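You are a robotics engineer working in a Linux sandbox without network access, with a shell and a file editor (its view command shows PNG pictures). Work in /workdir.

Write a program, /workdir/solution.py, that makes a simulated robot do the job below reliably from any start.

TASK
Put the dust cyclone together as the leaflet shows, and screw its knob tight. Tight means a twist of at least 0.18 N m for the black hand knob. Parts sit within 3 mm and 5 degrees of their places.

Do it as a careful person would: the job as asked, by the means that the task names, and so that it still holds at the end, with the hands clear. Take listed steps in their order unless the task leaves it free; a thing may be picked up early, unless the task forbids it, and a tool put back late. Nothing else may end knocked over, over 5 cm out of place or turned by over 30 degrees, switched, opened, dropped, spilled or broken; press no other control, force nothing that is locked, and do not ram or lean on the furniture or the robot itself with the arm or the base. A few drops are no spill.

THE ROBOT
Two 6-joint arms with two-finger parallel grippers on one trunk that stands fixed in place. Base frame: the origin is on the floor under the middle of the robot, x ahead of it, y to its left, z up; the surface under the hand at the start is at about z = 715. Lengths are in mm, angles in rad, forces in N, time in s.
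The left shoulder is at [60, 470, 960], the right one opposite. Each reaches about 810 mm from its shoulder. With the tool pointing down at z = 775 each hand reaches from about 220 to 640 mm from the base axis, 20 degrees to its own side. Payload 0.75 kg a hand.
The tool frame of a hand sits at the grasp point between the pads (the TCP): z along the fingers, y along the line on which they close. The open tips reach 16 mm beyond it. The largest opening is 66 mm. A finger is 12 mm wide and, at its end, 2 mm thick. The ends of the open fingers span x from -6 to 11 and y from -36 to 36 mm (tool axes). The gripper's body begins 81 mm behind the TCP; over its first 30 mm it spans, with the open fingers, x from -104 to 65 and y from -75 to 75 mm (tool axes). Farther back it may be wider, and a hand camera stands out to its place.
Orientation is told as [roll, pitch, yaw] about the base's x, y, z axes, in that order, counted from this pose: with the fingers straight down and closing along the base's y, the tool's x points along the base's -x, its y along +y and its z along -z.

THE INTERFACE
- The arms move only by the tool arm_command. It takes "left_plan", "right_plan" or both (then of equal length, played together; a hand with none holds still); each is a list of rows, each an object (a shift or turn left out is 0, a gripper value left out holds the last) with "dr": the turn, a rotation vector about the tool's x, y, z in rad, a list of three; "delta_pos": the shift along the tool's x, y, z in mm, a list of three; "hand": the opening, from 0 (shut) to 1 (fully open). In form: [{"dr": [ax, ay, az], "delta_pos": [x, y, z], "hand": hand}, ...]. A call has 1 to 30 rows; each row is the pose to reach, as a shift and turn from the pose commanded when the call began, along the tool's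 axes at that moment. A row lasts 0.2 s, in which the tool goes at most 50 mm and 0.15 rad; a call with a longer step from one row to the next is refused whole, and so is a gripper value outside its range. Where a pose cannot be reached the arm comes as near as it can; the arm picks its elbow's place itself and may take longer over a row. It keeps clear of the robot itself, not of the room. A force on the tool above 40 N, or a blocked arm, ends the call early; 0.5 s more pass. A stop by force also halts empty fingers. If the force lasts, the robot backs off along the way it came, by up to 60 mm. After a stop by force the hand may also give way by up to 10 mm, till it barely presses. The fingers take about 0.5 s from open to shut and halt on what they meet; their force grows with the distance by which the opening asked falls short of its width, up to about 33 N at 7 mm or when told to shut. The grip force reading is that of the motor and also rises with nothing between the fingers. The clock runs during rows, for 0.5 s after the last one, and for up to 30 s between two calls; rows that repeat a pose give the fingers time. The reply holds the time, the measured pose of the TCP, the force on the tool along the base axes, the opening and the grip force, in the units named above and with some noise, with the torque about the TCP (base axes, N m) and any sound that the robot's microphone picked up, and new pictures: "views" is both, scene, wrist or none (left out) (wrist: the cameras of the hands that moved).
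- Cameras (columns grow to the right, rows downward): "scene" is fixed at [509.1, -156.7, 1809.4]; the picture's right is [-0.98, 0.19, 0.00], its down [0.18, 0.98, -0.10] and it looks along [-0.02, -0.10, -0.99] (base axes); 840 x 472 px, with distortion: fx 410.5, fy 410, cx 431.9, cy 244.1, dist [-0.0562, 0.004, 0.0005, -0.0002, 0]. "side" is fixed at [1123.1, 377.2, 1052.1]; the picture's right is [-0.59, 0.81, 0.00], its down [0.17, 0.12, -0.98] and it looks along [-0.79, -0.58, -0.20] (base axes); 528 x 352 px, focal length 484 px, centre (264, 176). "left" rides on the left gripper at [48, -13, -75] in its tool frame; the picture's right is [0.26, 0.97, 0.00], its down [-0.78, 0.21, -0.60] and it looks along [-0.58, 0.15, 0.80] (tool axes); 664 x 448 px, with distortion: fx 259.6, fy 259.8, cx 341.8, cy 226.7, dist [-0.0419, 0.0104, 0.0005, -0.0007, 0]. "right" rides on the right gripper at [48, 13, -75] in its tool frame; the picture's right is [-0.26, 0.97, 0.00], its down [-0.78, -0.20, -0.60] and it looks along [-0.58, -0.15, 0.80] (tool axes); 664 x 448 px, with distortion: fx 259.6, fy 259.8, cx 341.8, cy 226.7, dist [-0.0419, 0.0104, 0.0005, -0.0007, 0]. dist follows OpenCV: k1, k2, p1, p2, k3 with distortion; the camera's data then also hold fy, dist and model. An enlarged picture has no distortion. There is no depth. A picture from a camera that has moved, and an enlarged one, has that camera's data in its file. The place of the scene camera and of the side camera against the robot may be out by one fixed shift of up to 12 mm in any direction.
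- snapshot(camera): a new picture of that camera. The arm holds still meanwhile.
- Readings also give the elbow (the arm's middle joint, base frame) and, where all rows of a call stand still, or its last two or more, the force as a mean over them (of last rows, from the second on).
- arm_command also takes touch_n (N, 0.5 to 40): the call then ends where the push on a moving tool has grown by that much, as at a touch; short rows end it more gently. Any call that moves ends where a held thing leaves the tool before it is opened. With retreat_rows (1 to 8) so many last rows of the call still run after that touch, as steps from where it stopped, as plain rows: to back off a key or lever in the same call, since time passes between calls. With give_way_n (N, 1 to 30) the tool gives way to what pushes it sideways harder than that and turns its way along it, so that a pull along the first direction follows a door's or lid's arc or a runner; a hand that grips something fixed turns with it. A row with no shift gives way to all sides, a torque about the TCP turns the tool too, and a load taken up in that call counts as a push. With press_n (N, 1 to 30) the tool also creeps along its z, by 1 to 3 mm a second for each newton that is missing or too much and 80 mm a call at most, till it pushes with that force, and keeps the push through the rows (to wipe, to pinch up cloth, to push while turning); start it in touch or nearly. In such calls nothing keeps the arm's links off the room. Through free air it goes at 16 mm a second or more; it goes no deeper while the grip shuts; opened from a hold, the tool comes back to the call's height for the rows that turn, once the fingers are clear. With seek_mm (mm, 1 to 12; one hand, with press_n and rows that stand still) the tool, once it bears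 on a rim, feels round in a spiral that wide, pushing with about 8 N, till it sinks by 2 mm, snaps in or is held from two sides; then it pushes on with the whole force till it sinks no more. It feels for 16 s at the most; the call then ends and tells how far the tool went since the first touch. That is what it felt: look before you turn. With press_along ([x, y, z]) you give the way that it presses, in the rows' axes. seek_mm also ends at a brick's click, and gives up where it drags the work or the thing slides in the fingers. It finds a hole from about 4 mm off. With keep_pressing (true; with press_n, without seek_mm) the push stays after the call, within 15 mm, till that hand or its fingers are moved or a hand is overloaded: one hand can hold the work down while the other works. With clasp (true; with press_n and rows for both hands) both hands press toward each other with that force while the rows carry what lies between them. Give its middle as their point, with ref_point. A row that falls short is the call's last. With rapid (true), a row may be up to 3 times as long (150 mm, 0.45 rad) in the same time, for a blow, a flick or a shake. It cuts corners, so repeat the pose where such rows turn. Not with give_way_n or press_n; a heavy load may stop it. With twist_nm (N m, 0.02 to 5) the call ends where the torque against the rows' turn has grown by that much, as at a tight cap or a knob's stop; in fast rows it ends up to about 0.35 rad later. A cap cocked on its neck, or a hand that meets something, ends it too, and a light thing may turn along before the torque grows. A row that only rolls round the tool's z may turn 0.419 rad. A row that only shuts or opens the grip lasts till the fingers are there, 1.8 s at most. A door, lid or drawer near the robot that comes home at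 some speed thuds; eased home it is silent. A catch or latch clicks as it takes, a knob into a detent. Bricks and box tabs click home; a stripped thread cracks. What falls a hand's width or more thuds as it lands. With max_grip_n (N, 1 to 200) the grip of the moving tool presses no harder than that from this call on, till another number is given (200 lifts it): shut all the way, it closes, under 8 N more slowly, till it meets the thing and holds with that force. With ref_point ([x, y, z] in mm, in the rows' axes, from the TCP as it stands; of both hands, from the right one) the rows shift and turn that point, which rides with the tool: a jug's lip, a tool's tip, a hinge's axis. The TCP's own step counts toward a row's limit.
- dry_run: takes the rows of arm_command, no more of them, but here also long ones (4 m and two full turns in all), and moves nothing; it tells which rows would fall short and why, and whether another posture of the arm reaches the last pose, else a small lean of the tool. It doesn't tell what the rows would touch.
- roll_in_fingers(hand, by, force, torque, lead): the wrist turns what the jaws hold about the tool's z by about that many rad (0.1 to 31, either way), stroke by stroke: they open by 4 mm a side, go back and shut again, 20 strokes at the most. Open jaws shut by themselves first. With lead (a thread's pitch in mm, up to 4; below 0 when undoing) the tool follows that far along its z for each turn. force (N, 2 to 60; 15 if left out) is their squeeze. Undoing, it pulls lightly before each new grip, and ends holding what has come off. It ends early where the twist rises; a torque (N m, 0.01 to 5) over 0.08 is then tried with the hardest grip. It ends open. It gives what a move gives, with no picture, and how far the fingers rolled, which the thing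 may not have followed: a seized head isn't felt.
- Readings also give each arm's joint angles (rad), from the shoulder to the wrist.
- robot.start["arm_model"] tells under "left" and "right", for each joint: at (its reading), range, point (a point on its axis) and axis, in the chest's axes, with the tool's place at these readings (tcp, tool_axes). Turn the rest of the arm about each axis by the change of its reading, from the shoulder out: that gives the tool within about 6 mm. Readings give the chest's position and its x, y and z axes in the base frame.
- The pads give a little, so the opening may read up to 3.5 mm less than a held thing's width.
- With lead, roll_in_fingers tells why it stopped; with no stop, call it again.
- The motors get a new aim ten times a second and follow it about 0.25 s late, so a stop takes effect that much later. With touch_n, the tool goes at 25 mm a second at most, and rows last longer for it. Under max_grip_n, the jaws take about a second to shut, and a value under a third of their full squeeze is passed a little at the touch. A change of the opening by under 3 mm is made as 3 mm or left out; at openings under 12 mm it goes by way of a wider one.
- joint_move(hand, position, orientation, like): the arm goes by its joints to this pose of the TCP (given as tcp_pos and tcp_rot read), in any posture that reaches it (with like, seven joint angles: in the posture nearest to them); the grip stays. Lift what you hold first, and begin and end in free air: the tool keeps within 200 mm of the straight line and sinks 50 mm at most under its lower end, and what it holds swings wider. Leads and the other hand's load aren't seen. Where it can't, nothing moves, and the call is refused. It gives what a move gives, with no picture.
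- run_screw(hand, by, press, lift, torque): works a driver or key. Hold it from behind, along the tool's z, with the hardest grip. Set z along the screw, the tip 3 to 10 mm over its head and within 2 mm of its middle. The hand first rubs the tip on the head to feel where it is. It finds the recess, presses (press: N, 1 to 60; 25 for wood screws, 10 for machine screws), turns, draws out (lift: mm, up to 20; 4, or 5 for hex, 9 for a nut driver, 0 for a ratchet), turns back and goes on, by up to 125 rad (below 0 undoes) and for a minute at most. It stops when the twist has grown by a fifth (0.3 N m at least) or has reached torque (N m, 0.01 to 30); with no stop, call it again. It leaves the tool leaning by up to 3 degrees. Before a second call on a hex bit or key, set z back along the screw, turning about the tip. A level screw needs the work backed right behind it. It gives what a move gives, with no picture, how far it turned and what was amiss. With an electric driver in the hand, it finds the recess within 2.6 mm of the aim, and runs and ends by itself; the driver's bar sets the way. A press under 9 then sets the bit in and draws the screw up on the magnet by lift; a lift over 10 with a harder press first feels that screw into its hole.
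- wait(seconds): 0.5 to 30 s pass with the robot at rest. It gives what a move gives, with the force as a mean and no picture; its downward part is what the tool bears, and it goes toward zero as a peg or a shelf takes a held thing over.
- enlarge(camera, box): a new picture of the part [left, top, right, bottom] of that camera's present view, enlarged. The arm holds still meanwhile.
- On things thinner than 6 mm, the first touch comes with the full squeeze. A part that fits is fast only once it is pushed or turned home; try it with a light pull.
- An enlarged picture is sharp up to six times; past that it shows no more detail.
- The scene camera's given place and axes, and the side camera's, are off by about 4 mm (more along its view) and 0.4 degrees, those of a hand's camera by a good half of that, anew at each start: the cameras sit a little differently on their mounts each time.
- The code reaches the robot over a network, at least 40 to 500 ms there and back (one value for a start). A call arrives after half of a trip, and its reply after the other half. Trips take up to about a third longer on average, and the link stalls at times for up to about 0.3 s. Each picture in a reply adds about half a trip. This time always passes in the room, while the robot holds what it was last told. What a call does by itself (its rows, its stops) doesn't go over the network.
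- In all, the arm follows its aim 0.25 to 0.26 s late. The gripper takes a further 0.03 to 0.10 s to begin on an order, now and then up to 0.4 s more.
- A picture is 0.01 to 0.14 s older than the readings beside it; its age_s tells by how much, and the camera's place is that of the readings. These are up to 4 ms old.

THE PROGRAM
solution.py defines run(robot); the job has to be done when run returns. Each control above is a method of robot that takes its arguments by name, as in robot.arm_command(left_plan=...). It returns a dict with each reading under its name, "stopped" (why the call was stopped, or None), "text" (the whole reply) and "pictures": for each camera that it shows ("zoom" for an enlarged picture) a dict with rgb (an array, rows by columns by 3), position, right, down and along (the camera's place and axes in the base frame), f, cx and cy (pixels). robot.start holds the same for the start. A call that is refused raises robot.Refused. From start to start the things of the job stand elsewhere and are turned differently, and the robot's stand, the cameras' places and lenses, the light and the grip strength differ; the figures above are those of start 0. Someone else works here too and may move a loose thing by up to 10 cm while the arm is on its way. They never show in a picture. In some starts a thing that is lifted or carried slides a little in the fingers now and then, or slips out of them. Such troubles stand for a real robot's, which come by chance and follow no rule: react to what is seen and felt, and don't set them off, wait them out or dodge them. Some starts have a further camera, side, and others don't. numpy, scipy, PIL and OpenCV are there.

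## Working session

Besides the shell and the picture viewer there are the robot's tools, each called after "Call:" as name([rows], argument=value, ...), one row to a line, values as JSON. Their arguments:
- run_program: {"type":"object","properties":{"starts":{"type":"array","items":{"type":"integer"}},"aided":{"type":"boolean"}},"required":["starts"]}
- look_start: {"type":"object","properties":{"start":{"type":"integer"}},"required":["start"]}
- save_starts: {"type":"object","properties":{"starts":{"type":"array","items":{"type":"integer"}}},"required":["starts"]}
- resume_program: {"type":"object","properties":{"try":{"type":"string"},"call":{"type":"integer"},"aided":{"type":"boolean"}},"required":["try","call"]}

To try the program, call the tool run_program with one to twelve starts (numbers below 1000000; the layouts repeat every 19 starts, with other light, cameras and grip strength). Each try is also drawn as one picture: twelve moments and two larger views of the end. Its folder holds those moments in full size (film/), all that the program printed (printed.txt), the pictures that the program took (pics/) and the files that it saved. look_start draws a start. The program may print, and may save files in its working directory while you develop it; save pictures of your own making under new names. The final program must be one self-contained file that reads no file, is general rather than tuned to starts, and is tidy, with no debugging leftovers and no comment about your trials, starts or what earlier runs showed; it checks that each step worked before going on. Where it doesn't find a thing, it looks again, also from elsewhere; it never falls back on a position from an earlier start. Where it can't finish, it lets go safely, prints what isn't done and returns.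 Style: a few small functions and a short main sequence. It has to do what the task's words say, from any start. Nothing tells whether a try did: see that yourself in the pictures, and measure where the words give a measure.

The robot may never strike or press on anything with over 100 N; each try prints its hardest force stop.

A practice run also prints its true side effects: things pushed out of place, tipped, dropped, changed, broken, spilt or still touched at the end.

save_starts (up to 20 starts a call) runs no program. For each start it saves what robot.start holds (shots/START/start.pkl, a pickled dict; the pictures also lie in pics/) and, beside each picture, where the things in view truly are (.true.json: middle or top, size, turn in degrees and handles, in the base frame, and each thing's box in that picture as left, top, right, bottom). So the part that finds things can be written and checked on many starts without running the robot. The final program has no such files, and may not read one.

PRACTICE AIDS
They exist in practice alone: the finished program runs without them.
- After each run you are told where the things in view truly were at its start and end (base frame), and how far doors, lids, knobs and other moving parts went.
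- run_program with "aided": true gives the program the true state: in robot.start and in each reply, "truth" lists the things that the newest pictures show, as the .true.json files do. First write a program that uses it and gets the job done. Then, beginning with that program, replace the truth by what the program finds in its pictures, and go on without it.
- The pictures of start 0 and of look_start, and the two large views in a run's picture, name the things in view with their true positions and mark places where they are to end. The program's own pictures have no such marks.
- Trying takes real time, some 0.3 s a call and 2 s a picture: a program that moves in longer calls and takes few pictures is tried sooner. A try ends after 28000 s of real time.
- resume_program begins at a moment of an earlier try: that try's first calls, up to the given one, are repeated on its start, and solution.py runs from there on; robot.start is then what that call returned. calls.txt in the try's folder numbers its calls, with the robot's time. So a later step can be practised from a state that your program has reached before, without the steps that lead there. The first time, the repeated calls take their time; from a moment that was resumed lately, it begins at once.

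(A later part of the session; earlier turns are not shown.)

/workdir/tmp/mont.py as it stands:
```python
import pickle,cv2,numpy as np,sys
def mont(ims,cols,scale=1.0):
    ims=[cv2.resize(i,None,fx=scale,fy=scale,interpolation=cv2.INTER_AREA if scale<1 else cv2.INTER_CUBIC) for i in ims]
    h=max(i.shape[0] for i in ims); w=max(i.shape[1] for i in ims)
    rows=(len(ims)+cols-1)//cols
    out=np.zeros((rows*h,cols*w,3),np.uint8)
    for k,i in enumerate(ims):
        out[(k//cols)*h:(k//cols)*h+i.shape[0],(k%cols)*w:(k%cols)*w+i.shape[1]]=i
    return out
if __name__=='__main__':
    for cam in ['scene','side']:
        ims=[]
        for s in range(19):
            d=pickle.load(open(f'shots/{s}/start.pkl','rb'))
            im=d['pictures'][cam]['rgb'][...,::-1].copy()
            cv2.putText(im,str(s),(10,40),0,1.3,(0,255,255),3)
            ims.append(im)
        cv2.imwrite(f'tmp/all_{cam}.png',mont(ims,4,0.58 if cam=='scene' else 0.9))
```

```bash
cd /workdir && cat src/d*.py src/e*.py
```

```text
# ---------------------------------------------------------------- the arms

UPPER_ARM, FOREARM, HAND, CRANK = 305.9, 300.0, 199.7, .1959
FRICTION = np.array([4.5, 11, 7, 4, 3, 5]) / 1000  # how far each joint trails its aim
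REACH = 598.0  # the longest stretch from shoulder to wrist that is used
OPEN = 66.0
GRIP = np.array([2.4, 0, 10])  # the middle of the pads, in the tool frame


class Arm:
    """An arm whose joint offsets and camera mount are worked out from its own pictures."""

    def __init__(self, robot, side):
        self.robot, self.side, self.sign = robot, side, 1 if side == "right" else -1
        model = robot.start["arm_model"][side]
        self.shoulder = np.add(model["point"][1], robot.start["chest position"])
        self.limits = np.delete(model["range"], 2, 0).T
        self.offsets, self.sightings, self.parked = np.zeros(6), [], False
        self.part = self.held = None  # a held part and its pose in the tool frame
        self.read(robot.start)
        self.aim = self.joints.copy()
        self.lens = robot.start["pictures"][side]
        view = View(self.lens, camera_pose(self.lens), self.pose)
        self.stated_mount = between(self.pose, view.camera)
        self.mount = pose(mount_error(view, self.width)) @ self.stated_mount

    def forward(self, q):
        swing, pitch = pose(self.shoulder, self.sign * q[0] * Z), pose(turn=(q[1] + CRANK) * Y)
        wrist = swing @ pitch @ pose(UPPER_ARM * Z, (q[2] - CRANK) * Y) @ pose(FOREARM * Z, self.sign * q[3] * Z)
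        return wrist @ pose(turn=q[4] * Y) @ pose(HAND * Z, self.sign * q[5] * Z)

    def stretch(self, T):
        """The distance from the shoulder to the wrist."""
        return np.linalg.norm(apply(T, -HAND * Z) - self.shoulder)

    def inverse(self, T):
        x, y, z = apply(T, -HAND * Z) - self.shoulder
        bend = np.arccos(np.clip((self.stretch(T) ** 2 - UPPER_ARM ** 2 - FOREARM ** 2)
                                 / (2 * UPPER_ARM * FOREARM), -1, 1))
        upper = np.arctan2(np.hypot(x, y), z) - np.arctan2(FOREARM * np.sin(bend), UPPER_ARM + FOREARM * np.cos(bend))
        swing = np.arctan2(y, x)
        R = between(pose(turn=swing * Z) @ pose(turn=(upper + bend) * Y), T)
        wrist = np.arctan2(R[1, 2], R[0, 2]), np.arccos(np.clip(R[2, 2], -1, 1)), np.arctan2(R[2, 1], -R[2, 0])
        return np.array([swing, upper - CRANK, bend + CRANK, *wrist]) * [self.sign, 1, 1, self.sign, 1, self.sign]

    def strain(self, T):
        """A cost that grows toward the ends of the arm's reach and of its joints' ranges."""
        q, stretch = self.inverse(T), self.stretch(T)
        if stretch > REACH or (np.abs(q - self.limits.mean(0)) > np.ptp(self.limits, axis=0) / 2 - .15).any():
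            return np.inf
        return np.exp((stretch - 590) / 12) + .1 * (q[3] ** 2 + q[5] ** 2) + np.exp((.45 - q[4]) * 8)

    def levers(self, q, point):
        """How a point of the tool moves with each joint."""
        moved = [apply(self.forward(q + turn), point) for turn in np.eye(6) / 1000]
        return (moved - apply(self.forward(q), point)).T * 1000

    def read(self, reply):
        """Takes in a reply. The finely told place of the tool sharpens the coarsely told joints."""
        q = np.delete(reply[self.side + "_joint angles"], 2)
        J, miss = self.levers(q, np.zeros(3)), reply[self.side + "_tcp_pos"] - self.forward(q)[:3, 3]
        self.joints = q + J.T @ np.linalg.solve(J @ J.T + 250 ** 2 * np.eye(3), miss)
        self.width, self.reply = reply[self.side + "_width"], reply

    @property
    def pose(self):
        return self.forward(self.joints + self.offsets)

    def look(self, shape=None, T=None, margin=0):
        """A picture from the hand's camera: all of it, or enlarged round a shape."""
        if shape is None:
            picture = self.robot.snapshot(camera=self.side)["pictures"][self.side]
        else:
            points = shape.rims(between(self.pose @ self.mount, T))
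            depth = max(points[:, 2].mean(), 50)
            pixels, pad = project(self.lens, points), margin * self.lens["f"] / depth
            size = np.array(self.lens["rgb"].shape[1::-1])
            low = np.clip(pixels.min(0) - pad, 0, size - 60)
            high = np.clip(pixels.max(0) + pad, low + 60, size)
            picture = self.robot.enlarge(camera=self.side, box=[int(v) for v in (*low, *high)])["pictures"]["zoom"]
            picture = reduced(picture, min(1, 4 * depth / picture["f"]))
        self.joints = self.inverse(camera_pose(picture) @ np.linalg.inv(self.stated_mount))
        return View(picture, self.pose @ self.mount, self.pose, self.width)

    def send(self, rows, **options):
        self.read(self.robot.arm_command(**{self.side + "_plan": rows}, **options))

    def command(self, path, speed):
        """Sends the aim through these poses, by at most speed mm a row."""
        poses = [self.forward(self.aim)]
        for end in path:
            start = poses[-1]
            shift, turn = end[:3, 3] - start[:3, 3], rotvec(between(start, end))
            count = int(max(np.linalg.norm(shift) / speed, np.linalg.norm(turn) / .14)) + 1
            poses += [pose(shift * s) @ start @ pose(turn=turn * s) for s in np.arange(1, count + 1) / count]
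        for first in range(0, len(poses) - 1, 20):
            steps = [between(poses[first], T) for T in poses[first + 1:first + 21]]
            self.send([{"delta_pos": T[:3, 3].tolist(), "dr": rotvec(T).tolist()} for T in steps])
            if self.reply["stopped"]:
                self.aim = self.joints
                raise Trouble(f"the {self.side} arm was {self.reply['stopped']}")
        self.aim = self.joints + np.clip(self.inverse(path[-1]) - self.joints, -1.3 * FRICTION, 1.3 * FRICTION)

    def step(self, goal, speed=15):
        """One straight move, with the aim put ahead by each joint's friction."""
        change = self.inverse(goal) - self.joints - self.offsets
        change = (change + FRICTION * np.sign(change)) * (np.abs(change) > .0015)
        self.command([self.forward(self.joints + change)], speed)

    def move(self, goal, within=4.0, point=GRIP, speed=15, tries=8):
        """Moves till a point of the tool is at its goal, and tells how far off it is; the height counts half."""
        for _ in range(tries):
            self.step(goal, speed)
            miss = np.linalg.norm((apply(self.pose, point) - apply(goal, point)) * [1, 1, .5])
            if miss < within:
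                break
        return miss

    def roll(self, angle, speed=.4, **options):
        """Turns the last joint alone to this angle about the fingers; tells whether it was resisted on the way."""
        change = angle - self.sign * self.aim[5]
        count = int(abs(change) / speed) + 1
        self.send([{"dr": [0, 0, change * (k + 1) / count]} for k in range(count)], **options)
        self.aim = self.joints if self.reply["stopped"] else np.r_[self.aim[:5], self.sign * angle]
        return bool(self.reply["stopped"])

    @property
    def twist(self):
        """The torque that the last joint gives about the fingers, with its friction."""
        return -self.pose[:3, 2] @ self.reply[self.side + "_torque"]

    def rise(self, height):
        if self.pose[2, 3] < height - 10:
            self.move(self.within_reach(pose((height - self.pose[2, 3]) * Z) @ self.pose), 15, speed=20)

    def travel(self, goal, height, within=4):
        """A long move by the joints, with the tool no lower than a height on the way."""
        def raised(T, z):
            return pose(max(0, z - T[2, 3]) * Z) @ T

        self.rise(height)
        start, end = self.aim, self.inverse(self.within_reach(raised(goal, height))) - self.offsets
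        count = int(max(np.abs(end - start).sum() / .13, np.abs(end - start)[:3].max() / .05)) + 2
        path = [self.forward(start + (end - start) * (1 - np.cos(np.pi * s)) / 4 + (end - start) * s / 2)
                for s in np.arange(1, count + 1) / count]
        floor = np.linspace(self.forward(start)[2, 3], path[-1][2, 3], count + 1)[1:]
        self.command([self.within_reach(raised(T, z), 603) for T, z in zip(path, floor)], 48)
        self.move(goal, within, speed=25)

    def within_reach(self, T, limit=595):
        """T drawn in toward the shoulder, level, as far as the arm's length asks."""
        out = apply(T, -HAND * Z) - self.shoulder
        excess = np.hypot(*out[:2]) - np.sqrt(limit ** 2 - out[2] ** 2)
        return pose(-max(0, excess) * unit(out * [1, 1, 0])) @ T

    def holds(self):
        return self.part is not None and abs(self.width - self.part.width) < 4

    def fingers(self, width, force=200):
        self.send([{"hand": float(np.clip(width / OPEN, 0, 1))}] * 2, max_grip_n=force)


def calibrate(arms):
    """Finds the joint offsets with which all sightings show the foot upright, on the board and in one place."""
    def foot(arm, offsets, joints, seen):
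        T = arm.forward(joints + offsets) @ seen
        return np.r_[apply(T, 100 * Z), 200 * T[:2, 2]]

    for _ in range(3):
        rows, wanted = [np.diag([30] * 12 + [0, 0, .5])], [np.r_[-30 * arms[0].offsets, -30 * arms[1].offsets, 0, 0, 0]]
        for k, arm in enumerate(arms):
            for sighting in arm.sightings:
                now, row = foot(arm, arm.offsets, *sighting), np.zeros((5, 15))
                row[:, 6 * k:6 * k + 6] = np.transpose([foot(arm, arm.offsets + d / 1000, *sighting) - now
                                                        for d in np.eye(6)]) * 1000
                row[:3, 12:] = -np.eye(3)
                rows.append(row)
                wanted.append(np.array([0, 0, BOARD + 100, 0, 0]) - now)
        change = np.linalg.lstsq(np.concatenate(rows), np.concatenate(wanted), rcond=None)[0]
        for k, arm in enumerate(arms):
            arm.offsets = arm.offsets + change[6 * k:6 * k + 6]
    return pose(change[12:] + BOARD * Z)



# ---------------------------------------------------------------- planning

class Room:
    """What a hand has to keep clear of: round things by their shapes, the rest as boxes."""

    def __init__(self, middle, things):
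        x, y, z = middle
        self.things = things
        self.boxes = np.array([
            [(-999, -999, 0), (999, 999, z - (BOARD - TABLE))],
            [(x - 144, y - 270, 0), (x + 67, y + 270, z)],
            [(x - 90, y - 32, 0), (x, y + 32, z + 35)],  # the foot's spout
            [(-999, -999, 820), (203, 999, 888)],  # the robot's stand
            [(x - 160, -999, 0), (x + 120, y - 285, z + 258)],  # the leaflet
            [(x + 108, y - 250, 0), (999, 999, z + 25)],  # the sockets, the plug and its cord
            [(x + 140, -999, 0), (999, y - 200, z + 190)]])  # the hand vacuum

    def clearance(self, tools, width=OPEN):
        """For each tool pose, the least distance between the hand and the room."""
        fingers = [(x, side * (y + width / 2), z, r) for x, y, z, r in FINGER_BALLS for side in (-1, 1)]
        balls = np.array(fingers + BODY_BALLS)
        points = np.einsum("nij,bj->nbi", tools[:, :3, :3], balls[:, :3]) + tools[:, None, :3, 3]
        away = [np.linalg.norm(points - np.clip(points, low, high), axis=-1) for low, high in self.boxes]
        away += [shape.distance(apply(np.linalg.inv(T), points)) for shape, T in self.things]
        return (np.min(away, 0) - balls[:, 3]).min(1)


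FINGER_BALLS = [(2.4, 1, 13, 4), (2, 4, 0, 8), (0, 9, -20, 13), (0, 14, -45, 18)]
BODY_BALLS = ([(x, y, z, 4) for x in (-17, 0, 17) for y in np.linspace(-72, 72, 9) for z in (-84, -104)]
              + [(0, y, -105, 26) for y in (-30, 0, 30)] + [(52, y, -82, 17) for y in (-14, 14)]
              + [(x, y, -120, 28) for x in (-45, -82) for y in (-12, 12)] + [(0, 0, z, 40) for z in (-150, -200)])


def view_pose(arm, target, distance, tilt, swing=0):
    """A tool pose from which the camera sees a point clear of the fingers; it leans as far as the reach asks."""
    out = target - arm.shoulder
    for more in np.arange(0, 1, .05):
        T = pose(target, (np.arctan2(out[1], out[0]) + swing) * Z) @ pose(turn=(np.pi - tilt - more) * Y)
        T = T @ pose(distance * np.array([.24, .07 * arm.sign, -.97]) - arm.mount[:3, 3])
        if arm.stretch(T) < 580:
            break
    return T


def from_above(arm, point):
    """The tool pose, as near upright as the reach allows, whose axis meets a point at the depth of the pads."""
    out = point - arm.shoulder
    for tilt in np.arange(0, .5, .005):
        T = pose(point, np.arctan2(out[1], out[0]) * Z) @ pose(turn=(np.pi - tilt) * Y) @ pose(-GRIP * Z)
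        if arm.stretch(T) < REACH + 2:
            break
    return T


def approach(arm, T):
    """The poses that a hand passes on its way to and from a grip."""
    return [T, T @ pose(-60 * Z)] + [arm.within_reach(pose(up * Z) @ T, 570) for up in (70, 140)]


def grasp(height, tilt, azimuth=0):
    """The tool's pose on a part: the pads at this height, the fingers tilted against its axis."""
    return pose(height * Z, azimuth * Z) @ pose(turn=(np.pi - tilt) * Y) @ pose(-GRIP)


def best_hold(arm, room, part, T, tilt, path):
    """The cost and the tool pose of the best way to hold a part at T; path lists the tool poses to pass."""
    tools = np.array([path(T @ grasp(part.grip, tilt, azimuth)) for azimuth in np.radians(np.arange(0, 360, 10))])
    clear = room.clearance(tools.reshape(-1, 4, 4), min(OPEN, part.width + 16)).reshape(len(tools), -1).min(1)
    costs = [max(map(arm.strain, way)) + np.exp((6 - c) / 4) if c > 1 else np.inf for way, c in zip(tools, clear)]
    return min(costs), tools[np.argmin(costs), 0]
```

```bash
cd /workdir && cat src/f*.py; cat dev.py hooks.py
```

```text
# ---------------------------------------------------------------- the job

CARRY = BOARD + 185  # the height at which a part's underside, or an empty hand, travels
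LOOKOUTS = [(-60, -110), (30, -110), (-60, 130), (30, 130), (-130, 230), (90, 230), (90, -40), (-130, -170)]
TWIST = .3  # N m to which the knob is tightened, well over the .18 that is asked
STROKE = 2.6  # how far the wrist rolls to either side


class Job:
    def __init__(self, robot):
        self.arms = [Arm(robot, "left"), Arm(robot, "right")]
        self.arm = self.arms[0]  # the one at work
        self.parts, self.foot = make_parts(), Part("foot", FOOT)
        self.middle = np.array([400, 0, BOARD])  # of the work place; the foot's place once that is known

    def park(self, arm):
        if not arm.parked:
            arm.travel(pose(arm.shoulder + [330, arm.sign * 90, 110], np.pi * Y), CARRY + 70, 30)
            arm.parked = True

    def use(self, arm):
        """Sets an arm to work, with the other one out of its way."""
        self.park(self.arms[arm is self.arms[0]])
        self.arm, arm.parked = arm, False
        return arm

    def things(self, without=None):
        """The shapes and poses of all that is known to stand about."""
        return [(p.shape, p.pose) for p in [self.foot] + self.parts if not (p.lost or p.seated or p is without)]

    # finding things

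    def look_down(self, place, swing):
        """A wide view of a place from the arm on that side, with the known things left out."""
        arm = self.use(self.arms[int(place[1] < self.middle[1])])
        target = self.middle + np.clip(place - self.middle, [-130, -170, 0], [90, 230, 0])
        tilt = np.clip((target[0] - 300) / 380 - .24, -.3, .3)
        arm.travel(view_pose(arm, target, 380, tilt, swing * arm.sign), CARRY, 30)
        view = arm.look()
        for shape, T in self.things():
            view.hide(shape.rims(T))
        return view

    def spot(self, view, part, tilts):
        """Takes a part as found if it shows in this wide view and an enlarged one bears it out."""
        x, y, level = self.middle
        slack = 11 if self.arm.sightings else 46
        for T in candidates(view, part.shape, tilts, [(x - 190, x + 140), (y - 300, y + 360)], level):
            close = self.arm.look(part.shape, T, 20)
            quality, T = recognise(close, part.shape, T, 12, .1 if part is self.foot else .4)
            if quality > SEEN and view.share(part.shape, T) > .7 and abs(part.shape.lowest(T) - level + 6) < slack:
                part.pose, part.lost = T, False
                view.hide(part.shape.rims(T))
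                return

    def find(self, parts):
        """Looks for lost parts from one place after another. At first they are taken to be standing."""
        near = [part.pose[:3, 3] for part in parts if part.pose is not None]
        places = [self.middle + [x, y, 0] for x, y in LOOKOUTS]
        looks = [(place, -.5, False) for place in places[:4] if not near]
        looks += [(place, swing, True) for swing in (-.5, .2) for place in near + places]
        for place, swing, fallen in looks:
            if any(part.lost for part in parts):
                view = self.look_down(place, swing)
                for part in filter(lambda p: p.lost, parts):
                    self.spot(view, part, (0, *part.rests) if fallen else (0,))
        if any(part.lost for part in parts):
            raise Failure("not found: " + ", ".join(part.name for part in parts if part.lost))

    def calibrate(self, arm):
        """Views the foot from several sides to learn where the arm truly is."""
        for tilt, swing in ((.15, 0), (.45, .6), (.45, -.6), (0, 0), (.3, .3), (.3, -.3)):
            if len(arm.sightings) < 4:
                self.use(arm).travel(view_pose(arm, apply(self.foot.pose, 60 * Z), 260, tilt, swing), CARRY + 10, 15)
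                reach, sway = (20, .04) if arm.sightings else (55, .1)
                quality, T = locate(arm.look(FOOT, self.foot.pose, reach + 5), FOOT, self.foot.pose, reach, sway)
                if quality > SEEN:
                    arm.sightings.append((arm.joints, between(arm.pose, T)))
                    self.foot.pose = calibrate(self.arms)
                    self.middle = self.foot.pose[:3, 3]
        if len(arm.sightings) < 3:
            self.foot.lost = True
            raise Trouble(f"the {arm.side} hand's camera does not make out the foot")

    def survey(self):
        self.find([self.foot])
        for arm in self.arms[::-1]:
            self.calibrate(arm)
        self.find(self.parts)
        return True

    def sight(self, part, reach):
        """Takes a thing's pose anew as the arm sees it in its present posture, which cancels the arm's errors."""
        view = self.arm.look(part.shape, part.pose, reach + 8)
        if part is self.foot:
            quality, T = locate(view, part.shape, pose(part.pose[:3, 3]), reach, upright=True)
        else:
            quality, T = recognise(view, part.shape, part.pose, reach)
        if quality < SEEN - .1:
            part.lost = True
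            raise Trouble(f"the {part.name} is no longer where it was")
        part.pose = T

    def in_hand(self):
        """Measures the held part's pose in the tool frame."""
        arm, part = self.arm, self.arm.part
        view = arm.look(part.shape, arm.pose @ arm.held, 16)
        found = locate(view, part.shape, view.tool @ arm.held, 4)
        if found[0] < SURE:
            found = max(found, locate(view, part.shape, view.tool @ arm.held, 14, .3), key=lambda f: f[0])
        if found[0] < SEEN - .1 or not arm.holds():
            raise Trouble(f"the {part.name} does not sit in the hand")
        arm.held = between(view.tool, found[1])

    def over_foot(self, part):
        return np.hypot(*apply(between(self.foot.pose, part.pose), part.shape.height / 2 * Z)[:2]) < 50

    def is_seated(self, part):
        """Looks at the stack, if need be from two places. A part that sits askew on it gets that pose."""
        arm, seat = self.arm, self.foot.pose @ pose(part.seat * Z)
        for again in (False, True):
            if again:
                arm.travel(view_pose(arm, apply(self.foot.pose, 90 * Z), 220, .3), CARRY + 10, 15)
            view = arm.look(stack_shape([part]), self.foot.pose, 25)
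            quality, part.pose = locate(view, part.shape, seat, 8)
            x, y, z = between(seat, part.pose)[:3, 3]
            if quality > SEEN - .05 and np.hypot(x, y) < 9 and -10 < z < 3.5 and lean(part.pose) < .07:
                part.lost = False
                return True
        quality, part.pose = max((recognise(view, part.shape, pose(up * Z) @ seat, 25) for up in range(0, 110, 22)),
                                 key=lambda f: f[0])
        part.lost = quality < SEEN
        return False

    # planning

    def plan(self, part):
        """The arm for a part and its tool poses at the pick and on the post. The last is None if the part has to be
        stood up and gripped anew first."""
        room, direct, by_stages = Room(self.middle, self.things(part)), [], []
        seat = self.foot.pose @ pose(part.release * Z)
        for arm, tilt in itertools.product(self.arms, np.radians([5, -5, 15, 25, *range(-140, 150, 10)])):
            cost, there = best_hold(arm, room, part, part.pose, tilt, lambda T: approach(arm, T))
            by_stages.append((cost + (tilt / .5 - .2) ** 2, arm, there, None))
            if -.55 < tilt < .72:
                more, here = best_hold(arm, room, part, seat, tilt, lambda T: [T, pose((150 - part.release) * Z) @ T])
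                direct.append((cost + more + (tilt / .3) ** 2, arm, there, here))
        for plans, limit in ((direct, 12), (by_stages, np.inf)):
            cost, *plan = min(plans, key=lambda p: p[0])
            if cost < limit:
                return plan
        part.lost = True
        raise Trouble(f"no hand reaches the {part.name}")

    def free_place(self):
        """A tool pose that puts the held part on a free place of the board, as near upright as it can."""
        arm, part = self.arm, self.arm.part
        room, plans = Room(self.middle, self.things()), []
        tilt = np.arctan2(-arm.held[0, 2], -arm.held[2, 2])
        for x, y in itertools.product((-105, -65, -25, 15), (-215, -165, -115, 115, 165, 215)):
            T = pose(self.middle + [x, y, 0])
            space = min(shape.distance(between(S, T)[:3, 3] + 10 * Z) for shape, S in room.things) - part.shape.radius
            for slant in np.unique(np.clip(tilt, [-1, -.85, -.6], [1, .85, .6])) if space > 15 else ():
                cost, tool = best_hold(arm, room, part, T, slant, lambda S: approach(arm, S))
                plans.append((cost + 10 * abs(tilt - slant) + 30 / space + np.exp((250 - T[0, 3]) / 15), tool))
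        cost, tool = min(plans, key=lambda p: p[0], default=(np.inf, None))
        if cost == np.inf:
            raise Failure(f"there is no free place for the {part.name}")
        return pose((self.middle[2] - part.shape.lowest(tool @ arm.held)) * Z) @ tool

    # handling

    def pick(self, part, tool):
        arm, planned, hold = self.arm, part.pose, between(part.pose, tool)
        arm.travel(tool @ pose(-60 * Z), CARRY)
        arm.fingers(part.width + 16)
        for reach, back, within in ((15, 26, 2), (5, 0, 1.5)):
            self.sight(part, reach)
            if np.linalg.norm(part.pose[:3, 2] - planned[:3, 2]) > .15:
                raise Trouble(f"the {part.name} lies otherwise than it seemed")
            if arm.move(aligned(part.pose, planned) @ hold @ pose(-back * Z), within, speed=8, tries=4) > 6:
                raise Trouble(f"the hand does not get to the {part.name}")
        arm.fingers(0)
        arm.part, arm.held, part.lost = part, between(arm.pose, part.pose), True
        if not arm.holds():
            raise Trouble(f"the fingers missed the {part.name}")
        arm.step(pose(40 * Z) @ arm.pose, 10)
        self.in_hand()

    def release(self, rise):
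        arm = self.arm
        arm.fingers(arm.part.width + 9)
        arm.part.pose, arm.part = arm.pose @ arm.held, None
        arm.step(arm.within_reach(pose(rise * Z) @ arm.pose, REACH + 2), 10)

    def set_down(self):
        arm, part, tool = self.arm, self.arm.part, self.free_place()
        arm.travel(pose(25 * Z) @ tool, CARRY + part.shape.height + 10)
        self.in_hand()
        tool = pose((self.middle[2] - part.shape.lowest(tool @ arm.held)) * Z) @ tool
        arm.move(pose(6 * Z) @ tool, 2, speed=6, tries=3)
        arm.step(pose(-1 * Z) @ tool, 3)
        self.release(50)
        part.lost = lean(part.pose) > .1

    def place(self, facing):
        """Lowers the held part onto the stack. Where it meets a rim it is lifted and tried a little aside."""
        arm, part = self.arm, self.arm.part

        def tool(height, aside=np.zeros(3)):
            return aligned(self.foot.pose @ pose(height * Z + aside), facing @ arm.held) @ np.linalg.inv(arm.held)

        def mouth():
            return apply(between(self.foot.pose, arm.pose @ arm.held), part.mouth * Z) - part.mouth * Z

        arm.travel(arm.within_reach(tool(165), REACH), tool(CARRY - BOARD)[2, 3])
        self.in_hand()
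        stray = np.zeros(3)
        for k in range(12):
            aside = .55 * np.sqrt(max(k - 1, 0)) * np.array([np.cos(2.4 * k), np.sin(2.4 * k), 0])
            arm.move(tool(part.narrow + 5, aside - stray), .8, apply(arm.held, part.mouth * Z), 8, 10)
            arm.step(tool(part.narrow - 6, aside - stray), 3)
            landed = mouth()
            if landed[2] > part.narrow - 4:
                arm.step(tool(part.narrow - 7, aside), 3)
            self.in_hand()
            print("peck", k, aside, landed, mouth())  # DEBUG
            if mouth()[2] < part.narrow - 3:
                break
            stray += .5 * (landed - aside) * [1, 1, 0]
        else:
            raise Trouble(f"the {part.name} does not go onto the stack")
        for _ in range(7):
            if mouth()[2] > part.release + 2.5:
                arm.step(tool(max(mouth()[2] - 25, part.release), aside), 6)
        print("end", mouth())  # DEBUG
        self.release(max(25, 150 - part.release - part.grip))

    def let_go(self):
        """Puts down what the hand still holds after a mishap, and draws the open hand up."""
        arm = self.arm
        if arm.holds():
            arm.rise(arm.pose[2, 3] + self.middle[2] + 165 - arm.part.shape.lowest(arm.pose @ arm.held))
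            self.set_down()
        elif arm.part:
            self.release(0)
        if arm.width < OPEN - 5:
            arm.fingers(OPEN)
        arm.rise(CARRY)

    def install(self, part):
        """Tells whether a part is in its seat; if it is not, takes it a step on its way there."""
        part.seated = self.over_foot(part) and self.is_seated(part)
        self.foot.shape = stack_shape([p for p in self.parts if p.seated])
        if part.seated:
            return True
        self.find([self.foot])
        self.find([part])
        arm, there, here = self.plan(part)
        print(part.name, arm.side, np.degrees([lean(part.pose), np.pi - lean(there), np.pi - lean(here) if here is not None else -1]))  # DEBUG
        self.use(arm)
        if here is not None and not self.over_foot(part):
            arm.travel(pose((max(part.narrow + 5, 160 - part.grip) - part.release) * Z) @ here, CARRY)
            self.sight(self.foot, 10)
        self.pick(part, there)
        if here is None:
            self.set_down()
        else:
            self.place(here)
        return False

    # screwing

    def straddle(self, knob):
        """Sets the open fingers about the knob, with the wrist's last joint on its axis; gives that tool pose."""
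        arm = self.use(min(self.arms, key=lambda a: np.linalg.norm(a.shoulder - self.middle)))
        arm.travel(from_above(arm, apply(self.foot.pose, 142 * Z)) @ pose(-35 * Z), CARRY)
        self.sight(self.foot, 10)
        arm.fingers(knob.width + 13)
        places = []
        for angle in (np.pi / 2, -np.pi / 2):  # seen from opposite sides, the camera's error cancels
            arm.roll(angle)
            self.sight(knob, 10)
            places.append(knob.pose[:2, 3])
        return from_above(arm, np.r_[np.mean(places, 0), self.foot.pose[2, 3] + 142])

    def tighten(self, friction):
        """Turns the knob on in small steps with the hardest grip; tells whether it came to bear the twist."""
        self.arm.roll(-1)
        self.arm.fingers(0)
        for angle in np.arange(-.95, 1, .05):
            self.arm.roll(angle)
            print("  twist", round(angle, 2), round(self.arm.twist, 2), self.arm.width)  # DEBUG
            if self.arm.twist > friction + TWIST:
                return True
        return False

    def screw(self, knob):
        """Turns the knob down stroke by stroke; tells whether it is tight and lies on the dome."""
        tool, arm, frictions = self.straddle(knob), self.arm, []
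        print("lean", 180 - np.degrees(lean(tool)))  # DEBUG
        for _ in range(12):
            arm.roll(-STROKE)
            frictions.append(-arm.twist)
            if gap(arm.pose, tool) > 1.5:
                arm.move(aligned(tool, arm.pose), 1, np.zeros(3), tries=4)
            self.sight(knob, 8)
            arm.fingers(0, 20)
            resisted = arm.roll(STROKE, .2, twist_nm=.25)
            print("stroke", resisted, between(self.foot.pose, knob.pose)[:3, 3], np.degrees(lean(knob.pose)).round(1), "j", round(arm.joints[5], 2), round(arm.twist, 2), round(frictions[-1], 2), arm.reply[arm.side + "_wrist_force"], arm.width)  # DEBUG
            arm.fingers(knob.width + 13)
            tight = resisted and self.tighten(np.mean(frictions))
            if resisted:
                arm.fingers(knob.width + 13)
            if tight:
                self.sight(knob, 8)
                print("knob at", between(self.foot.pose, knob.pose)[:3, 3])  # DEBUG
                return between(self.foot.pose, knob.pose)[2, 3] < 130
        return False

    def fasten(self, knob):
        return self.install(knob) and self.screw(knob)

    def persist(self, step, *arguments):
        """Repeats a step, each time with a free hand, till it reports success."""
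        for _ in range(14):
            try:
                self.let_go()
                if step(*arguments):
                    return
            except Trouble as trouble:
                print(f"Trying again: {trouble}.")
        raise Failure("too many attempts")

    def withdraw(self):
        self.let_go()
        for arm in self.arms:
            self.park(arm)
        return True
import sys,os,time,traceback; sys.path.insert(0,'/workdir')
import hooks
from job import *
CP=None
def run(robot):
    sys.stdout=open('out.txt','w',buffering=1)
    hooks.install()
    try:
        if CP: J=hooks.restore(robot,CP)
        else:
            R=hooks.Counted(robot); J=Job(R); J.robot=R
            J.persist(J.survey)
        for p in J.parts[:4]:
            if not p.seated: J.persist(J.install,p)
        J.persist(J.fasten,J.parts[4])
        J.persist(J.withdraw)
        print('DONE')
    except Exception as e:
        traceback.print_exc(file=sys.stdout); print(repr(e),file=sys.__stdout__)
    finally: hooks.save()
"dev logging around job.py"
import numpy as np, cv2, pickle, time, job
from job import *
np.set_printoptions(suppress=True,precision=1,linewidth=200)
NAMES={'orange cone':'cone','pleated filter':'filter','mesh sleeve':'sleeve','clear dome':'dome','black hand knob':'knob','cyclone foot':'foot'}
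LOG=[]; N=[0]; DEPTH=[0]
def name(shape):
    for k in 'FOOT CONE FILTER SLEEVE DOME KNOB'.split():
        if shape is getattr(job,k): return k.lower()
    return 'stack'
def overlay(view,shape,T,text=''):
    im=np.uint8(view.rgb[...,::-1]).copy()
    for u in view.outline(shape,T)[1]: cv2.circle(im,(int(u[0]*16),int(u[1]*16)),20,(0,255,0),-1,cv2.LINE_AA,4)
    cv2.putText(im,text,(5,25),0,.8,(0,255,255),2)
    return im
def tilt(T): return np.degrees(T[:2,2])
def record(view,name,**k):
    if view.lens['rgb'].dtype!=np.uint8: view.lens['rgb']=np.uint8(view.lens['rgb']+.5)
    LOG.append(dict(n=N[0],name=name,lens=view.lens,camera=view.camera,tool=view.tool,width=getattr(view,'width',None),**k))
def view_of(L): return View(L['lens'],L['camera'],L['tool'],L['width'])
def install(verbose=True):
    def logged(f,tag):
        def g(view,shape,T,*a,**k):
            DEPTH[0]+=1; t0=time.time()
            try: q,S=f(view,shape,T,*a,**k)
            finally: DEPTH[0]-=1
            if DEPTH[0]: return q,S
            N[0]+=1
            print(f'  [{N[0]}] {tag} {name(shape)} q={q:.2f} at',S[:3,3],'tilt',tilt(S),'moved',S[:3,3]-T[:3,3],'in tool',between(view.tool,S)[:3,3],f'{time.time()-t0:.1f}s')
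            cv2.imwrite(f'o{N[0]:03d}.jpg',overlay(view,shape,S,f'{N[0]} {name(shape)} {q:.2f}'))
            record(view,name(shape),T0=T,T=S,q=q,sections=len(shape.sections))
            return q,S
        return g
    job.locate=logged(job.locate,'locate'); job.recognise=logged(job.recognise,'recog')
    _cand=job.candidates
    def candidates(view,shape,turns,*a):
        t0=time.time(); C=_cand(view,shape,turns,*a); print('  candidates',name(shape),len(turns),[T[:3,3].round().tolist() for T in C],f'{time.time()-t0:.1f}s')
        if not any(L['lens'] is view.lens for L in LOG[-30:]): record(view,'survey',foot=pose((a[0][0][0]+190,a[0][1][0]+300,a[1])))
        return C
    job.candidates=candidates
    _init=View.__init__
    def init(self,picture,camera,tool,width=None):
        _init(self,picture,camera,tool,width); self.width=width
    View.__init__=init
    _move=Arm.move
    def move(self,goal,within=4.0,point=GRIP,*a,**k):
        n=getattr(self,'calls',0)
        r=_move(self,goal,within,point,*a,**k)
        if verbose: print(f'  move {self.side} to',goal[:3,3],f'within {within} miss',apply(self.pose,point)-apply(goal,point),'calls',self.calls-n,'t',self.reply['clock'])
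        return r
    Arm.move=move
    _command=Arm.command
    def command(self,*a,**o):
        self.calls=getattr(self,'calls',0)+1
        _command(self,*a,**o)
    Arm.command=command
    _fingers=Arm.fingers
    def fingers(self,*a,**k):
        _fingers(self,*a,**k)
        if a[0]==0: print('  fingers',a,self.width,self.reply[self.side+'_finger_force'],'t',self.reply['clock'])
    Arm.fingers=fingers
    _let=Job.let_go
    def let_go(self):
        checkpoint(self,''); _let(self)
    Job.let_go=let_go
    _cal=job.calibrate
    def calibrate(arms):
        F=_cal(arms)
        res=[[(between(F,a.forward(q+a.offsets)@s)@[0,0,100,1])[:3]-[0,0,100] for q,s in a.sightings] for a in arms]
        print('  calib foot',F[:3,3],[np.degrees(a.offsets) for a in arms],'res',[np.abs(r).max(0) if r else None for r in res])
        return F
    job.calibrate=calibrate
def truth(robot):
    return {NAMES.get(t['name'],t['name']):t for t in robot.start['truth']}
def save(): pickle.dump(LOG,open('log.pkl','wb'))
class Counted:
    def __init__(s,robot,n=0): s._r=robot; s.n=n; s.start=robot.start; s.Refused=robot.Refused
    def __getattr__(s,k):
        f=getattr(s._r,k)
        def g(**a):
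            s.n+=1; return f(**a)
        return g
NCP=[0]
def shape_name(s): return next((k for k in 'FOOT CONE FILTER SLEEVE DOME KNOB CLOSED'.split() if s is getattr(job,k)),None)
class Pk(pickle.Pickler):
    def persistent_id(self,o):
        if isinstance(o,Counted): return 'robot'
        if isinstance(o,Shape): return shape_name(o)
def checkpoint(J,tag):
    n=J.robot.n
    for a in J.arms: a.reply={k:v for k,v in a.reply.items() if k!='pictures'}
    Pk(open(f'cp_{n}.pkl','wb')).dump((n,J)); print('CHECKPOINT',tag,'call',n,'t',max(a.reply['clock'] for a in J.arms))
def restore(robot,path):
    import glob
    R=Counted(robot)
    class Up(pickle.Unpickler):
        def persistent_load(self,k): return R if k=='robot' else getattr(job,k)
    R.n,J=Up(open(glob.glob('/workdir/runs/'+path)[0],'rb')).load()
    for p,f in zip(J.parts,make_parts()):
        for k in 'width grip mouth narrow release seat rests'.split(): setattr(p,k,getattr(f,k))
    return J
```

```bash
cd /workdir && ls runs | tail -30; cat runs/025_start35/out.txt | cut -c1-200 | grep -n -i -E "knob|Trying|CHECK" | head -90; cat tmp/ov2.py
```

```text
011_start17
012_start17
013_start17
013_start8
014_start17
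015_start17
016_start17
016_start8
017_start17
018_start17
019_start17
020_start10
020_start17
020_start3
020_start5
020_start6
020_start7
021_start19
021_start22
021_start25
022_start22
023_start22
024_start22
025_start25
025_start28
025_start32
025_start35
025_start37
026_start28
027_start28
1:CHECKPOINT  call 0 t 0.0
46:  candidates knob 1 [[410.0, -51.0, 726.0], [641.0, -102.0, 726.0], [410.0, -89.0, 726.0], [317.0, 96.0, 726.0]] 0.3s
47:  [17] recog knob q=0.21 at [404.2 -61.1 717.2] tilt [ 2.1 -0.6] moved [ -5.3 -10.   -9.3] in tool [-47.1  97.8 306. ] 0.2s
48:  [18] recog knob q=0.26 at [ 633.9 -107.5  736.1] tilt [ 0.8 -0.1] moved [-7.2 -5.7  9.6] in tool [-264.9    9.6  304. ] 0.2s
49:  [19] recog knob q=0.23 at [412.  -84.9 720.1] tilt [ 0.6 -2.3] moved [ 1.5  4.5 -6.3] in tool [-50.4  72.8 303.3] 0.2s
50:  [20] recog knob q=0.21 at [317.6  76.2 745.9] tilt [ 1.6 -0.2] moved [  0.6 -19.8  19.5] in tool [ 10.2 248.6 272.8] 0.3s
54:  candidates knob 1 [[411.0, -51.0, 726.0], [641.0, -102.0, 726.0], [411.0, -87.0, 726.0], [621.0, 245.0, 726.0]] 0.2s
55:  [22] recog knob q=0.20 at [420.2 -64.3 735.8] tilt [-1.2 -2.6] moved [  8.7 -12.9   9.4] in tool [ 32.6 101.3 264. ] 0.2s
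56:  [23] recog knob q=0.27 at [ 648.2 -104.3  722.4] tilt [0.4 2.7] moved [ 7.1 -2.7 -4.1] in tool [-177.5   43.7  343.6] 0.2s
57:  [24] recog knob q=0.22 at [416.9 -80.7 711.5] tilt [-1.5 -3.7] moved [  5.8   5.9 -15. ] in tool [ 44.1  85.  285.8] 0.2s
58:  [25] recog knob q=0.24 at [615.7 238.9 719.4] tilt [ 0.5 -1.4] moved [-5.2 -6.3 -7.1] in tool [-170.7  388.3  346. ] 0.2s
61:  candidates knob 1 [[549.0, 153.0, 726.0], [636.0, -91.0, 726.0], [401.0, -66.0, 726.0], [485.0, 299.0, 726.0]] 0.3s
62:  [26] recog knob q=0.24 at [546.6 155.  722. ] tilt [3.9 2.1] moved [-2.4  2.2 -4.5] in tool [-133.7  140.9  307.3] 0.2s
63:  [27] recog knob q=0.30 at [622.2 -80.5 741.4] tilt [ 1.3 -1.8] moved [-13.9  10.9  14.9] in tool [-286.8  -54.1  296.4] 3.2s
64:  [28] recog knob q=0.22 at [406.  -63.2 733.7] tilt [4.1 2.6] moved [4.8 3.  7.3] in tool [ -77.4 -112.   289.4] 0.3s
65:  [29] recog knob q=0.16 at [482.3 296.1 732.6] tilt [-0.   2.7] moved [-2.6 -3.2  6.1] in tool [-25.  251.7 290.2] 0.2s
67:  candidates knob 1 [[403.0, -66.0, 726.0], [550.0, 154.0, 726.0], [637.0, -52.0, 726.0], [635.0, 48.0, 726.0]] 0.5s
68:  [30] recog knob q=0.18 at [407.8 -73.1 713.8] tilt [-1.6  1.8] moved [  5.1  -7.4 -12.6] in tool [  22.5 -143.8  288.4] 0.2s
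69:  [31] recog knob q=0.26 at [539.8 154.8 729.6] tilt [ 4.2 -3. ] moved [-10.4   0.5   3.1] in tool [-55.3 108.3 296. ] 0.2s
70:  [32] recog knob q=0.26 at [648.4 -57.3 717.3] tilt [0.  0.1] moved [11.4 -5.5 -9.1] in tool [-198.9  -73.5  353.6] 0.5s
71:  [33] recog knob q=0.16 at [635.4  37.2 713.2] tilt [1.4 3.8] moved [  0.5 -10.6 -13.3] in tool [-165.    15.4  347.4] 0.2s
74:  candidates knob 5 [[565.0, -179.0, 743.0], [563.0, -153.0, 743.0], [414.0, -72.0, 735.0], [411.0, -105.0, 743.0]] 8.1s
75:  [34] recog knob q=0.26 at [ 560.5 -179.8  749.5] tilt [ 2.6 57.2] moved [-4.1 -0.4  6.9] in tool [-180.   -45.7  283. ] 0.2s
76:  [35] recog knob q=0.31 at [ 548.7 -152.9  772.6] tilt [  0.3 -57.3] moved [-14.3   0.4  29.9] in tool [-175.2  -17.4  259.5] 4.5s
77:  [36] recog knob q=0.26 at [421.4 -70.6 733.2] tilt [-0.3 43.1] moved [ 7.9  1.5 -1.5] in tool [-63.3  87.3 290.1] 0.2s
78:  [37] recog knob q=0.54 at [421.3 -96.3 719.9] tilt [ 0.5 55.9] moved [ 10.    8.3 -22.8] in tool [-57.2  62.  303.2] 3.3s
80:  candidates knob 5 [[551.0, 40.0, 735.0], [410.0, -71.0, 735.0], [563.0, -178.0, 743.0], [410.0, -34.0, 743.0]] 5.6s
81:  [38] recog knob q=0.50 at [551.4  55.1 735.5] tilt [44.  -0.7] moved [ 0.8 14.8  0.8] in tool [-101.1  209.9  306.2] 2.5s
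82:  [39] recog knob q=0.25 at [411.1 -78.2 758.6] tilt [ 0.5 44.6] moved [ 1.  -7.6 23.8] in tool [ 35.1  88.3 238.8] 0.3s
83:  [40] recog knob q=0.32 at [ 534.7 -176.7  776.8] tilt [ 0.2 57.3] moved [-28.5   1.1  34.2] in tool [-80.5 -19.9 256.2] 4.1s
84:  [41] recog knob q=0.28 at [413.9 -29.8 732. ] tilt [ -0.1 -57.3] moved [  3.5   4.5 -10.6] in tool [ 36.8 136.3 266.6] 0.2s
87:  candidates knob 5 [[572.0, 35.0, 735.0], [588.0, 145.0, 735.0], [571.0, 124.0, 735.0], [572.0, 77.0, 735.0]] 6.9s
88:  [42] recog knob q=0.42 at [546.2  39.3 766.9] tilt [44.   1.4] moved [-25.9   4.7  32.1] in tool [-175.8   34.   267.2] 2.5s
89:  [43] recog knob q=0.57 at [566.4 126.6 740.8] tilt [44.5 -0.1] moved [-21.4 -18.1   6. ] in tool [-162.7  123.5  292.5] 2.6s
90:  [44] recog knob q=0.59 at [566.8 126.  740.6] tilt [43.9 -0.1] moved [-4.6  1.8  5.9] in tool [-163.   123.4  292.7] 2.8s
91:  [45] recog knob q=0.62 at [567.3  78.2 739.5] tilt [44.9  0.2] moved [-4.5  1.1  4.7] in tool [-179.5   79.3  295.4] 0.2s
92:CHECKPOINT  call 104 t 192.8
110:CHECKPOINT  call 144 t 270.5
113:CHECKPOINT  call 146 t 272.0
131:CHECKPOINT  call 179 t 328.1
134:CHECKPOINT  call 182 t 330.7
155:CHECKPOINT  call 225 t 410.1
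158:CHECKPOINT  call 227 t 411.4
162:Trying again: the foot is no longer where it was.
163:CHECKPOINT  call 231 t 421.1
188:CHECKPOINT  call 275 t 503.4
191:CHECKPOINT  call 278 t 505.9
192:knob left [ 51.6  38.4 -57.3]
196:  [76] recog knob q=0.61 at [549.6  73.1 747.2] tilt [35.7 -0.1] moved [-17.7  -5.1   7.7] in tool [23.8 -3.3 53.1] 2.6s
197:Trying again: the knob lies otherwise than it seemed.
198:CHECKPOINT  call 287 t 527.1
200:knob left [ 38.5  20.2 -57.3]
202:  [77] recog knob q=0.26 at [554.4  86.7 756.1] tilt [36.6 -0.4] moved [ 4.8 13.7  8.9] in tool [ 9.2 12.4 64.5] 0.2s
203:Trying again: the knob is no longer where it was.
204:CHECKPOINT  call 294 t 543.2
207:  candidates knob 5 [[530.0, -329.0, 735.0], [571.0, 37.0, 735.0], [571.0, 122.0, 735.0], [633.0, 119.0, 743.0]] 4.9s
208:  [78] recog knob q=0.36 at [ 543.2 -357.6  718.9] tilt [44.2 -2.8] moved [ 13.  -28.9 -15.9] in tool [-112.9 -410.   331.2] 2.4s
209:  [79] recog knob q=0.55 at [586.2  32.  716.8] tilt [45.4 -0.1] moved [ 14.7  -5.2 -18. ] in tool [-83.5 -18.6 324. ] 2.6s
210:  [80] recog knob q=0.59 at [584.1 122.4 719.8] tilt [45.4 -0.1] moved [ 12.8   0.3 -15. ] in tool [-66.3  70.1 315.7] 2.3s
211:Trying again: no hand reaches the knob.
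212:CHECKPOINT  call 302 t 552.4
214:  candidates knob 5 [[613.0, -346.0, 735.0], [630.0, 79.0, 743.0], [571.0, 35.0, 735.0], [548.0, -287.0, 735.0]] 4.6s
215:  [81] recog knob q=0.32 at [ 601.8 -328.5  745.2] tilt [42.6 -0.3] moved [-11.4  17.4  10.4] in tool [-126.2 -431.8  306.4] 2.4s
216:  [82] recog knob q=0.69 at [647.7  77.2 716.7] tilt [ 0.1 57.2] moved [ 17.6  -2.2 -26. ] in tool [-122.1  -24.   334.3] 0.2s
217:  [83] recog knob q=0.29 at [568.8  49.9 743.9] tilt [44.4  0.5] moved [-2.4 14.7  9.1] in tool [-57.9 -59.2 285.9] 0.2s
218:  [84] recog knob q=0.23 at [ 555.6 -309.1  719.2] tilt [42.9 -2.4] moved [  7.9 -22.3 -15.6] in tool [ -72.6 -417.7  317.1] 0.2s
221:  candidates knob 5 [[564.0, -179.0, 743.0], [561.0, -154.0, 743.0], [409.0, -73.0, 735.0], [576.0, -282.0, 735.0]] 6.5s
222:  [85] recog knob q=0.23 at [ 552.1 -179.   760.6] tilt [-4.  57.2] moved [-12.4   0.3  18. ] in tool [-173.5  -46.3  271. ] 0.2s
223:  [86] recog knob q=0.35 at [ 549.  -152.7  768.1] tilt [  0.1 -57.3] moved [-11.7   0.9  25.5] in tool [-176.1  -20.1  263.7] 2.6s
224:  [87] recog knob q=0.26 at [424.8 -64.5 716.8] tilt [ 0.6 42.4] moved [ 16.1   8.3 -18. ] in tool [-67.3  90.2 306. ] 0.2s
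225:  [88] recog knob q=0.26 at [ 614.  -299.2  698.6] tilt [ 37.8 -21.3] moved [ 37.6 -16.8 -36.2] in tool [-206.  -176.3  336.6] 0.2s
227:  candidates knob 5 [[410.0, -34.0, 743.0], [562.0, -178.0, 743.0], [562.0, -152.0, 743.0], [408.0, -72.0, 735.0]] 5.4s
228:  [89] recog knob q=0.29 at [411.1 -32.7 739. ] tilt [ -0.4 -57.3] moved [ 1.4  1.8 -3.6] in tool [ 35.1 134.4 257.8] 0.2s
229:  [90] recog knob q=0.35 at [ 535.9 -176.8  777.2] tilt [ 0.  57.3] moved [-25.9   0.8  34.6] in tool [-84.2 -19.3 255.5] 2.4s
230:  [91] recog knob q=0.31 at [ 545.2 -149.7  762.8] tilt [  1.1 -57.2] moved [-16.8   2.   20.2] in tool [-90.9   7.  272.9] 2.3s
231:  [92] recog knob q=0.24 at [413.4 -74.  747.3] tilt [ 0.5 44. ] moved [ 5.8 -2.3 12.5] in tool [ 33.   92.9 250. ] 0.2s
234:  candidates knob 5 [[573.0, 34.0, 735.0], [588.0, 145.0, 735.0], [572.0, 78.0, 735.0], [573.0, 121.0, 735.0]] 6.7s
235:  [93] recog knob q=0.46 at [551.1  38.8 760.5] tilt [45.6 -0. ] moved [-22.    4.4  25.7] in tool [-179.4   32.9  272.4] 2.2s
236:  [94] recog knob q=0.57 at [574.1 131.  734.5] tilt [44.7  0.2] moved [-13.7 -13.8  -0.3] in tool [-167.3  127.6  297.9] 2.4s
237:Trying again: no hand reaches the knob.
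238:CHECKPOINT  call 332 t 626.5
240:  candidates knob 5 [[572.0, 37.0, 735.0], [571.0, 70.0, 735.0], [619.0, -320.0, 735.0], [628.0, 80.0, 743.0]] 4.7s
241:  [95] recog knob q=0.28 at [568.1  54.5 744.9] tilt [44.2 -0.1] moved [-3.5 17.3 10.1] in tool [-57.1 -63.1 280.5] 0.2s
242:  [96] recog knob q=0.27 at [566.9  58.4 746.2] tilt [44.5  1.8] moved [ -3.6 -11.8  11.4] in tool [-56.2 -59.  279. ] 0.2s
243:  [97] recog knob q=0.27 at [ 614.1 -321.4  732.9] tilt [44.5  0.5] moved [-5.2 -1.6 -1.8] in tool [-128.7 -433.3  315.9] 0.2s
244:  [98] recog knob q=0.49 at [597.2  83.6 778.1] tilt [ 0.1 57.2] moved [-30.8   3.5  35.5] in tool [-92.3 -31.5 256.9] 2.3s
247:  candidates knob 5 [[563.0, -180.0, 743.0], [563.0, -154.0, 743.0], [410.0, -79.0, 743.0], [411.0, -105.0, 743.0]] 5.7s
248:  [99] recog knob q=0.35 at [ 549.  -180.   763.5] tilt [ 0.4 57.3] moved [-14.4   0.3  20.8] in tool [-169.3  -43.5  268.7] 2.2s
249:  [100] recog knob q=0.37 at [ 552.3 -152.7  770.5] tilt [ -0.4 -57.3] moved [-10.6   1.   27.8] in tool [-177.9  -17.8  262.4] 2.2s
250:  [101] recog knob q=0.52 at [410.5 -78.3 749.8] tilt [ -0.9 -56. ] moved [0.1 0.9 7.2] in tool [-51.1  81.5 272.4] 2.5s
import sys,glob,cv2
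from mont import mont
ims=[]
for a in sys.argv[3:]:
    r,ns=a.split(':'); d=glob.glob(f'/workdir/runs/{r}')[0]
    ims+=[cv2.imread(f'{d}/o{int(n):03d}.jpg') for n in ns.split(',')]
s=float(sys.argv[2])
ims=[cv2.resize(i,None,fx=s/max(i.shape),fy=s/max(i.shape),interpolation=cv2.INTER_AREA) for i in ims]
cv2.imwrite('/workdir/tmp/a.png',mont(ims,int(sys.argv[1])))
```

```bash
cd /workdir/tmp && python3 ov2.py 4 400 025_start35:26,31,37,43,44,45,76,82
```

```text
(no output)
```

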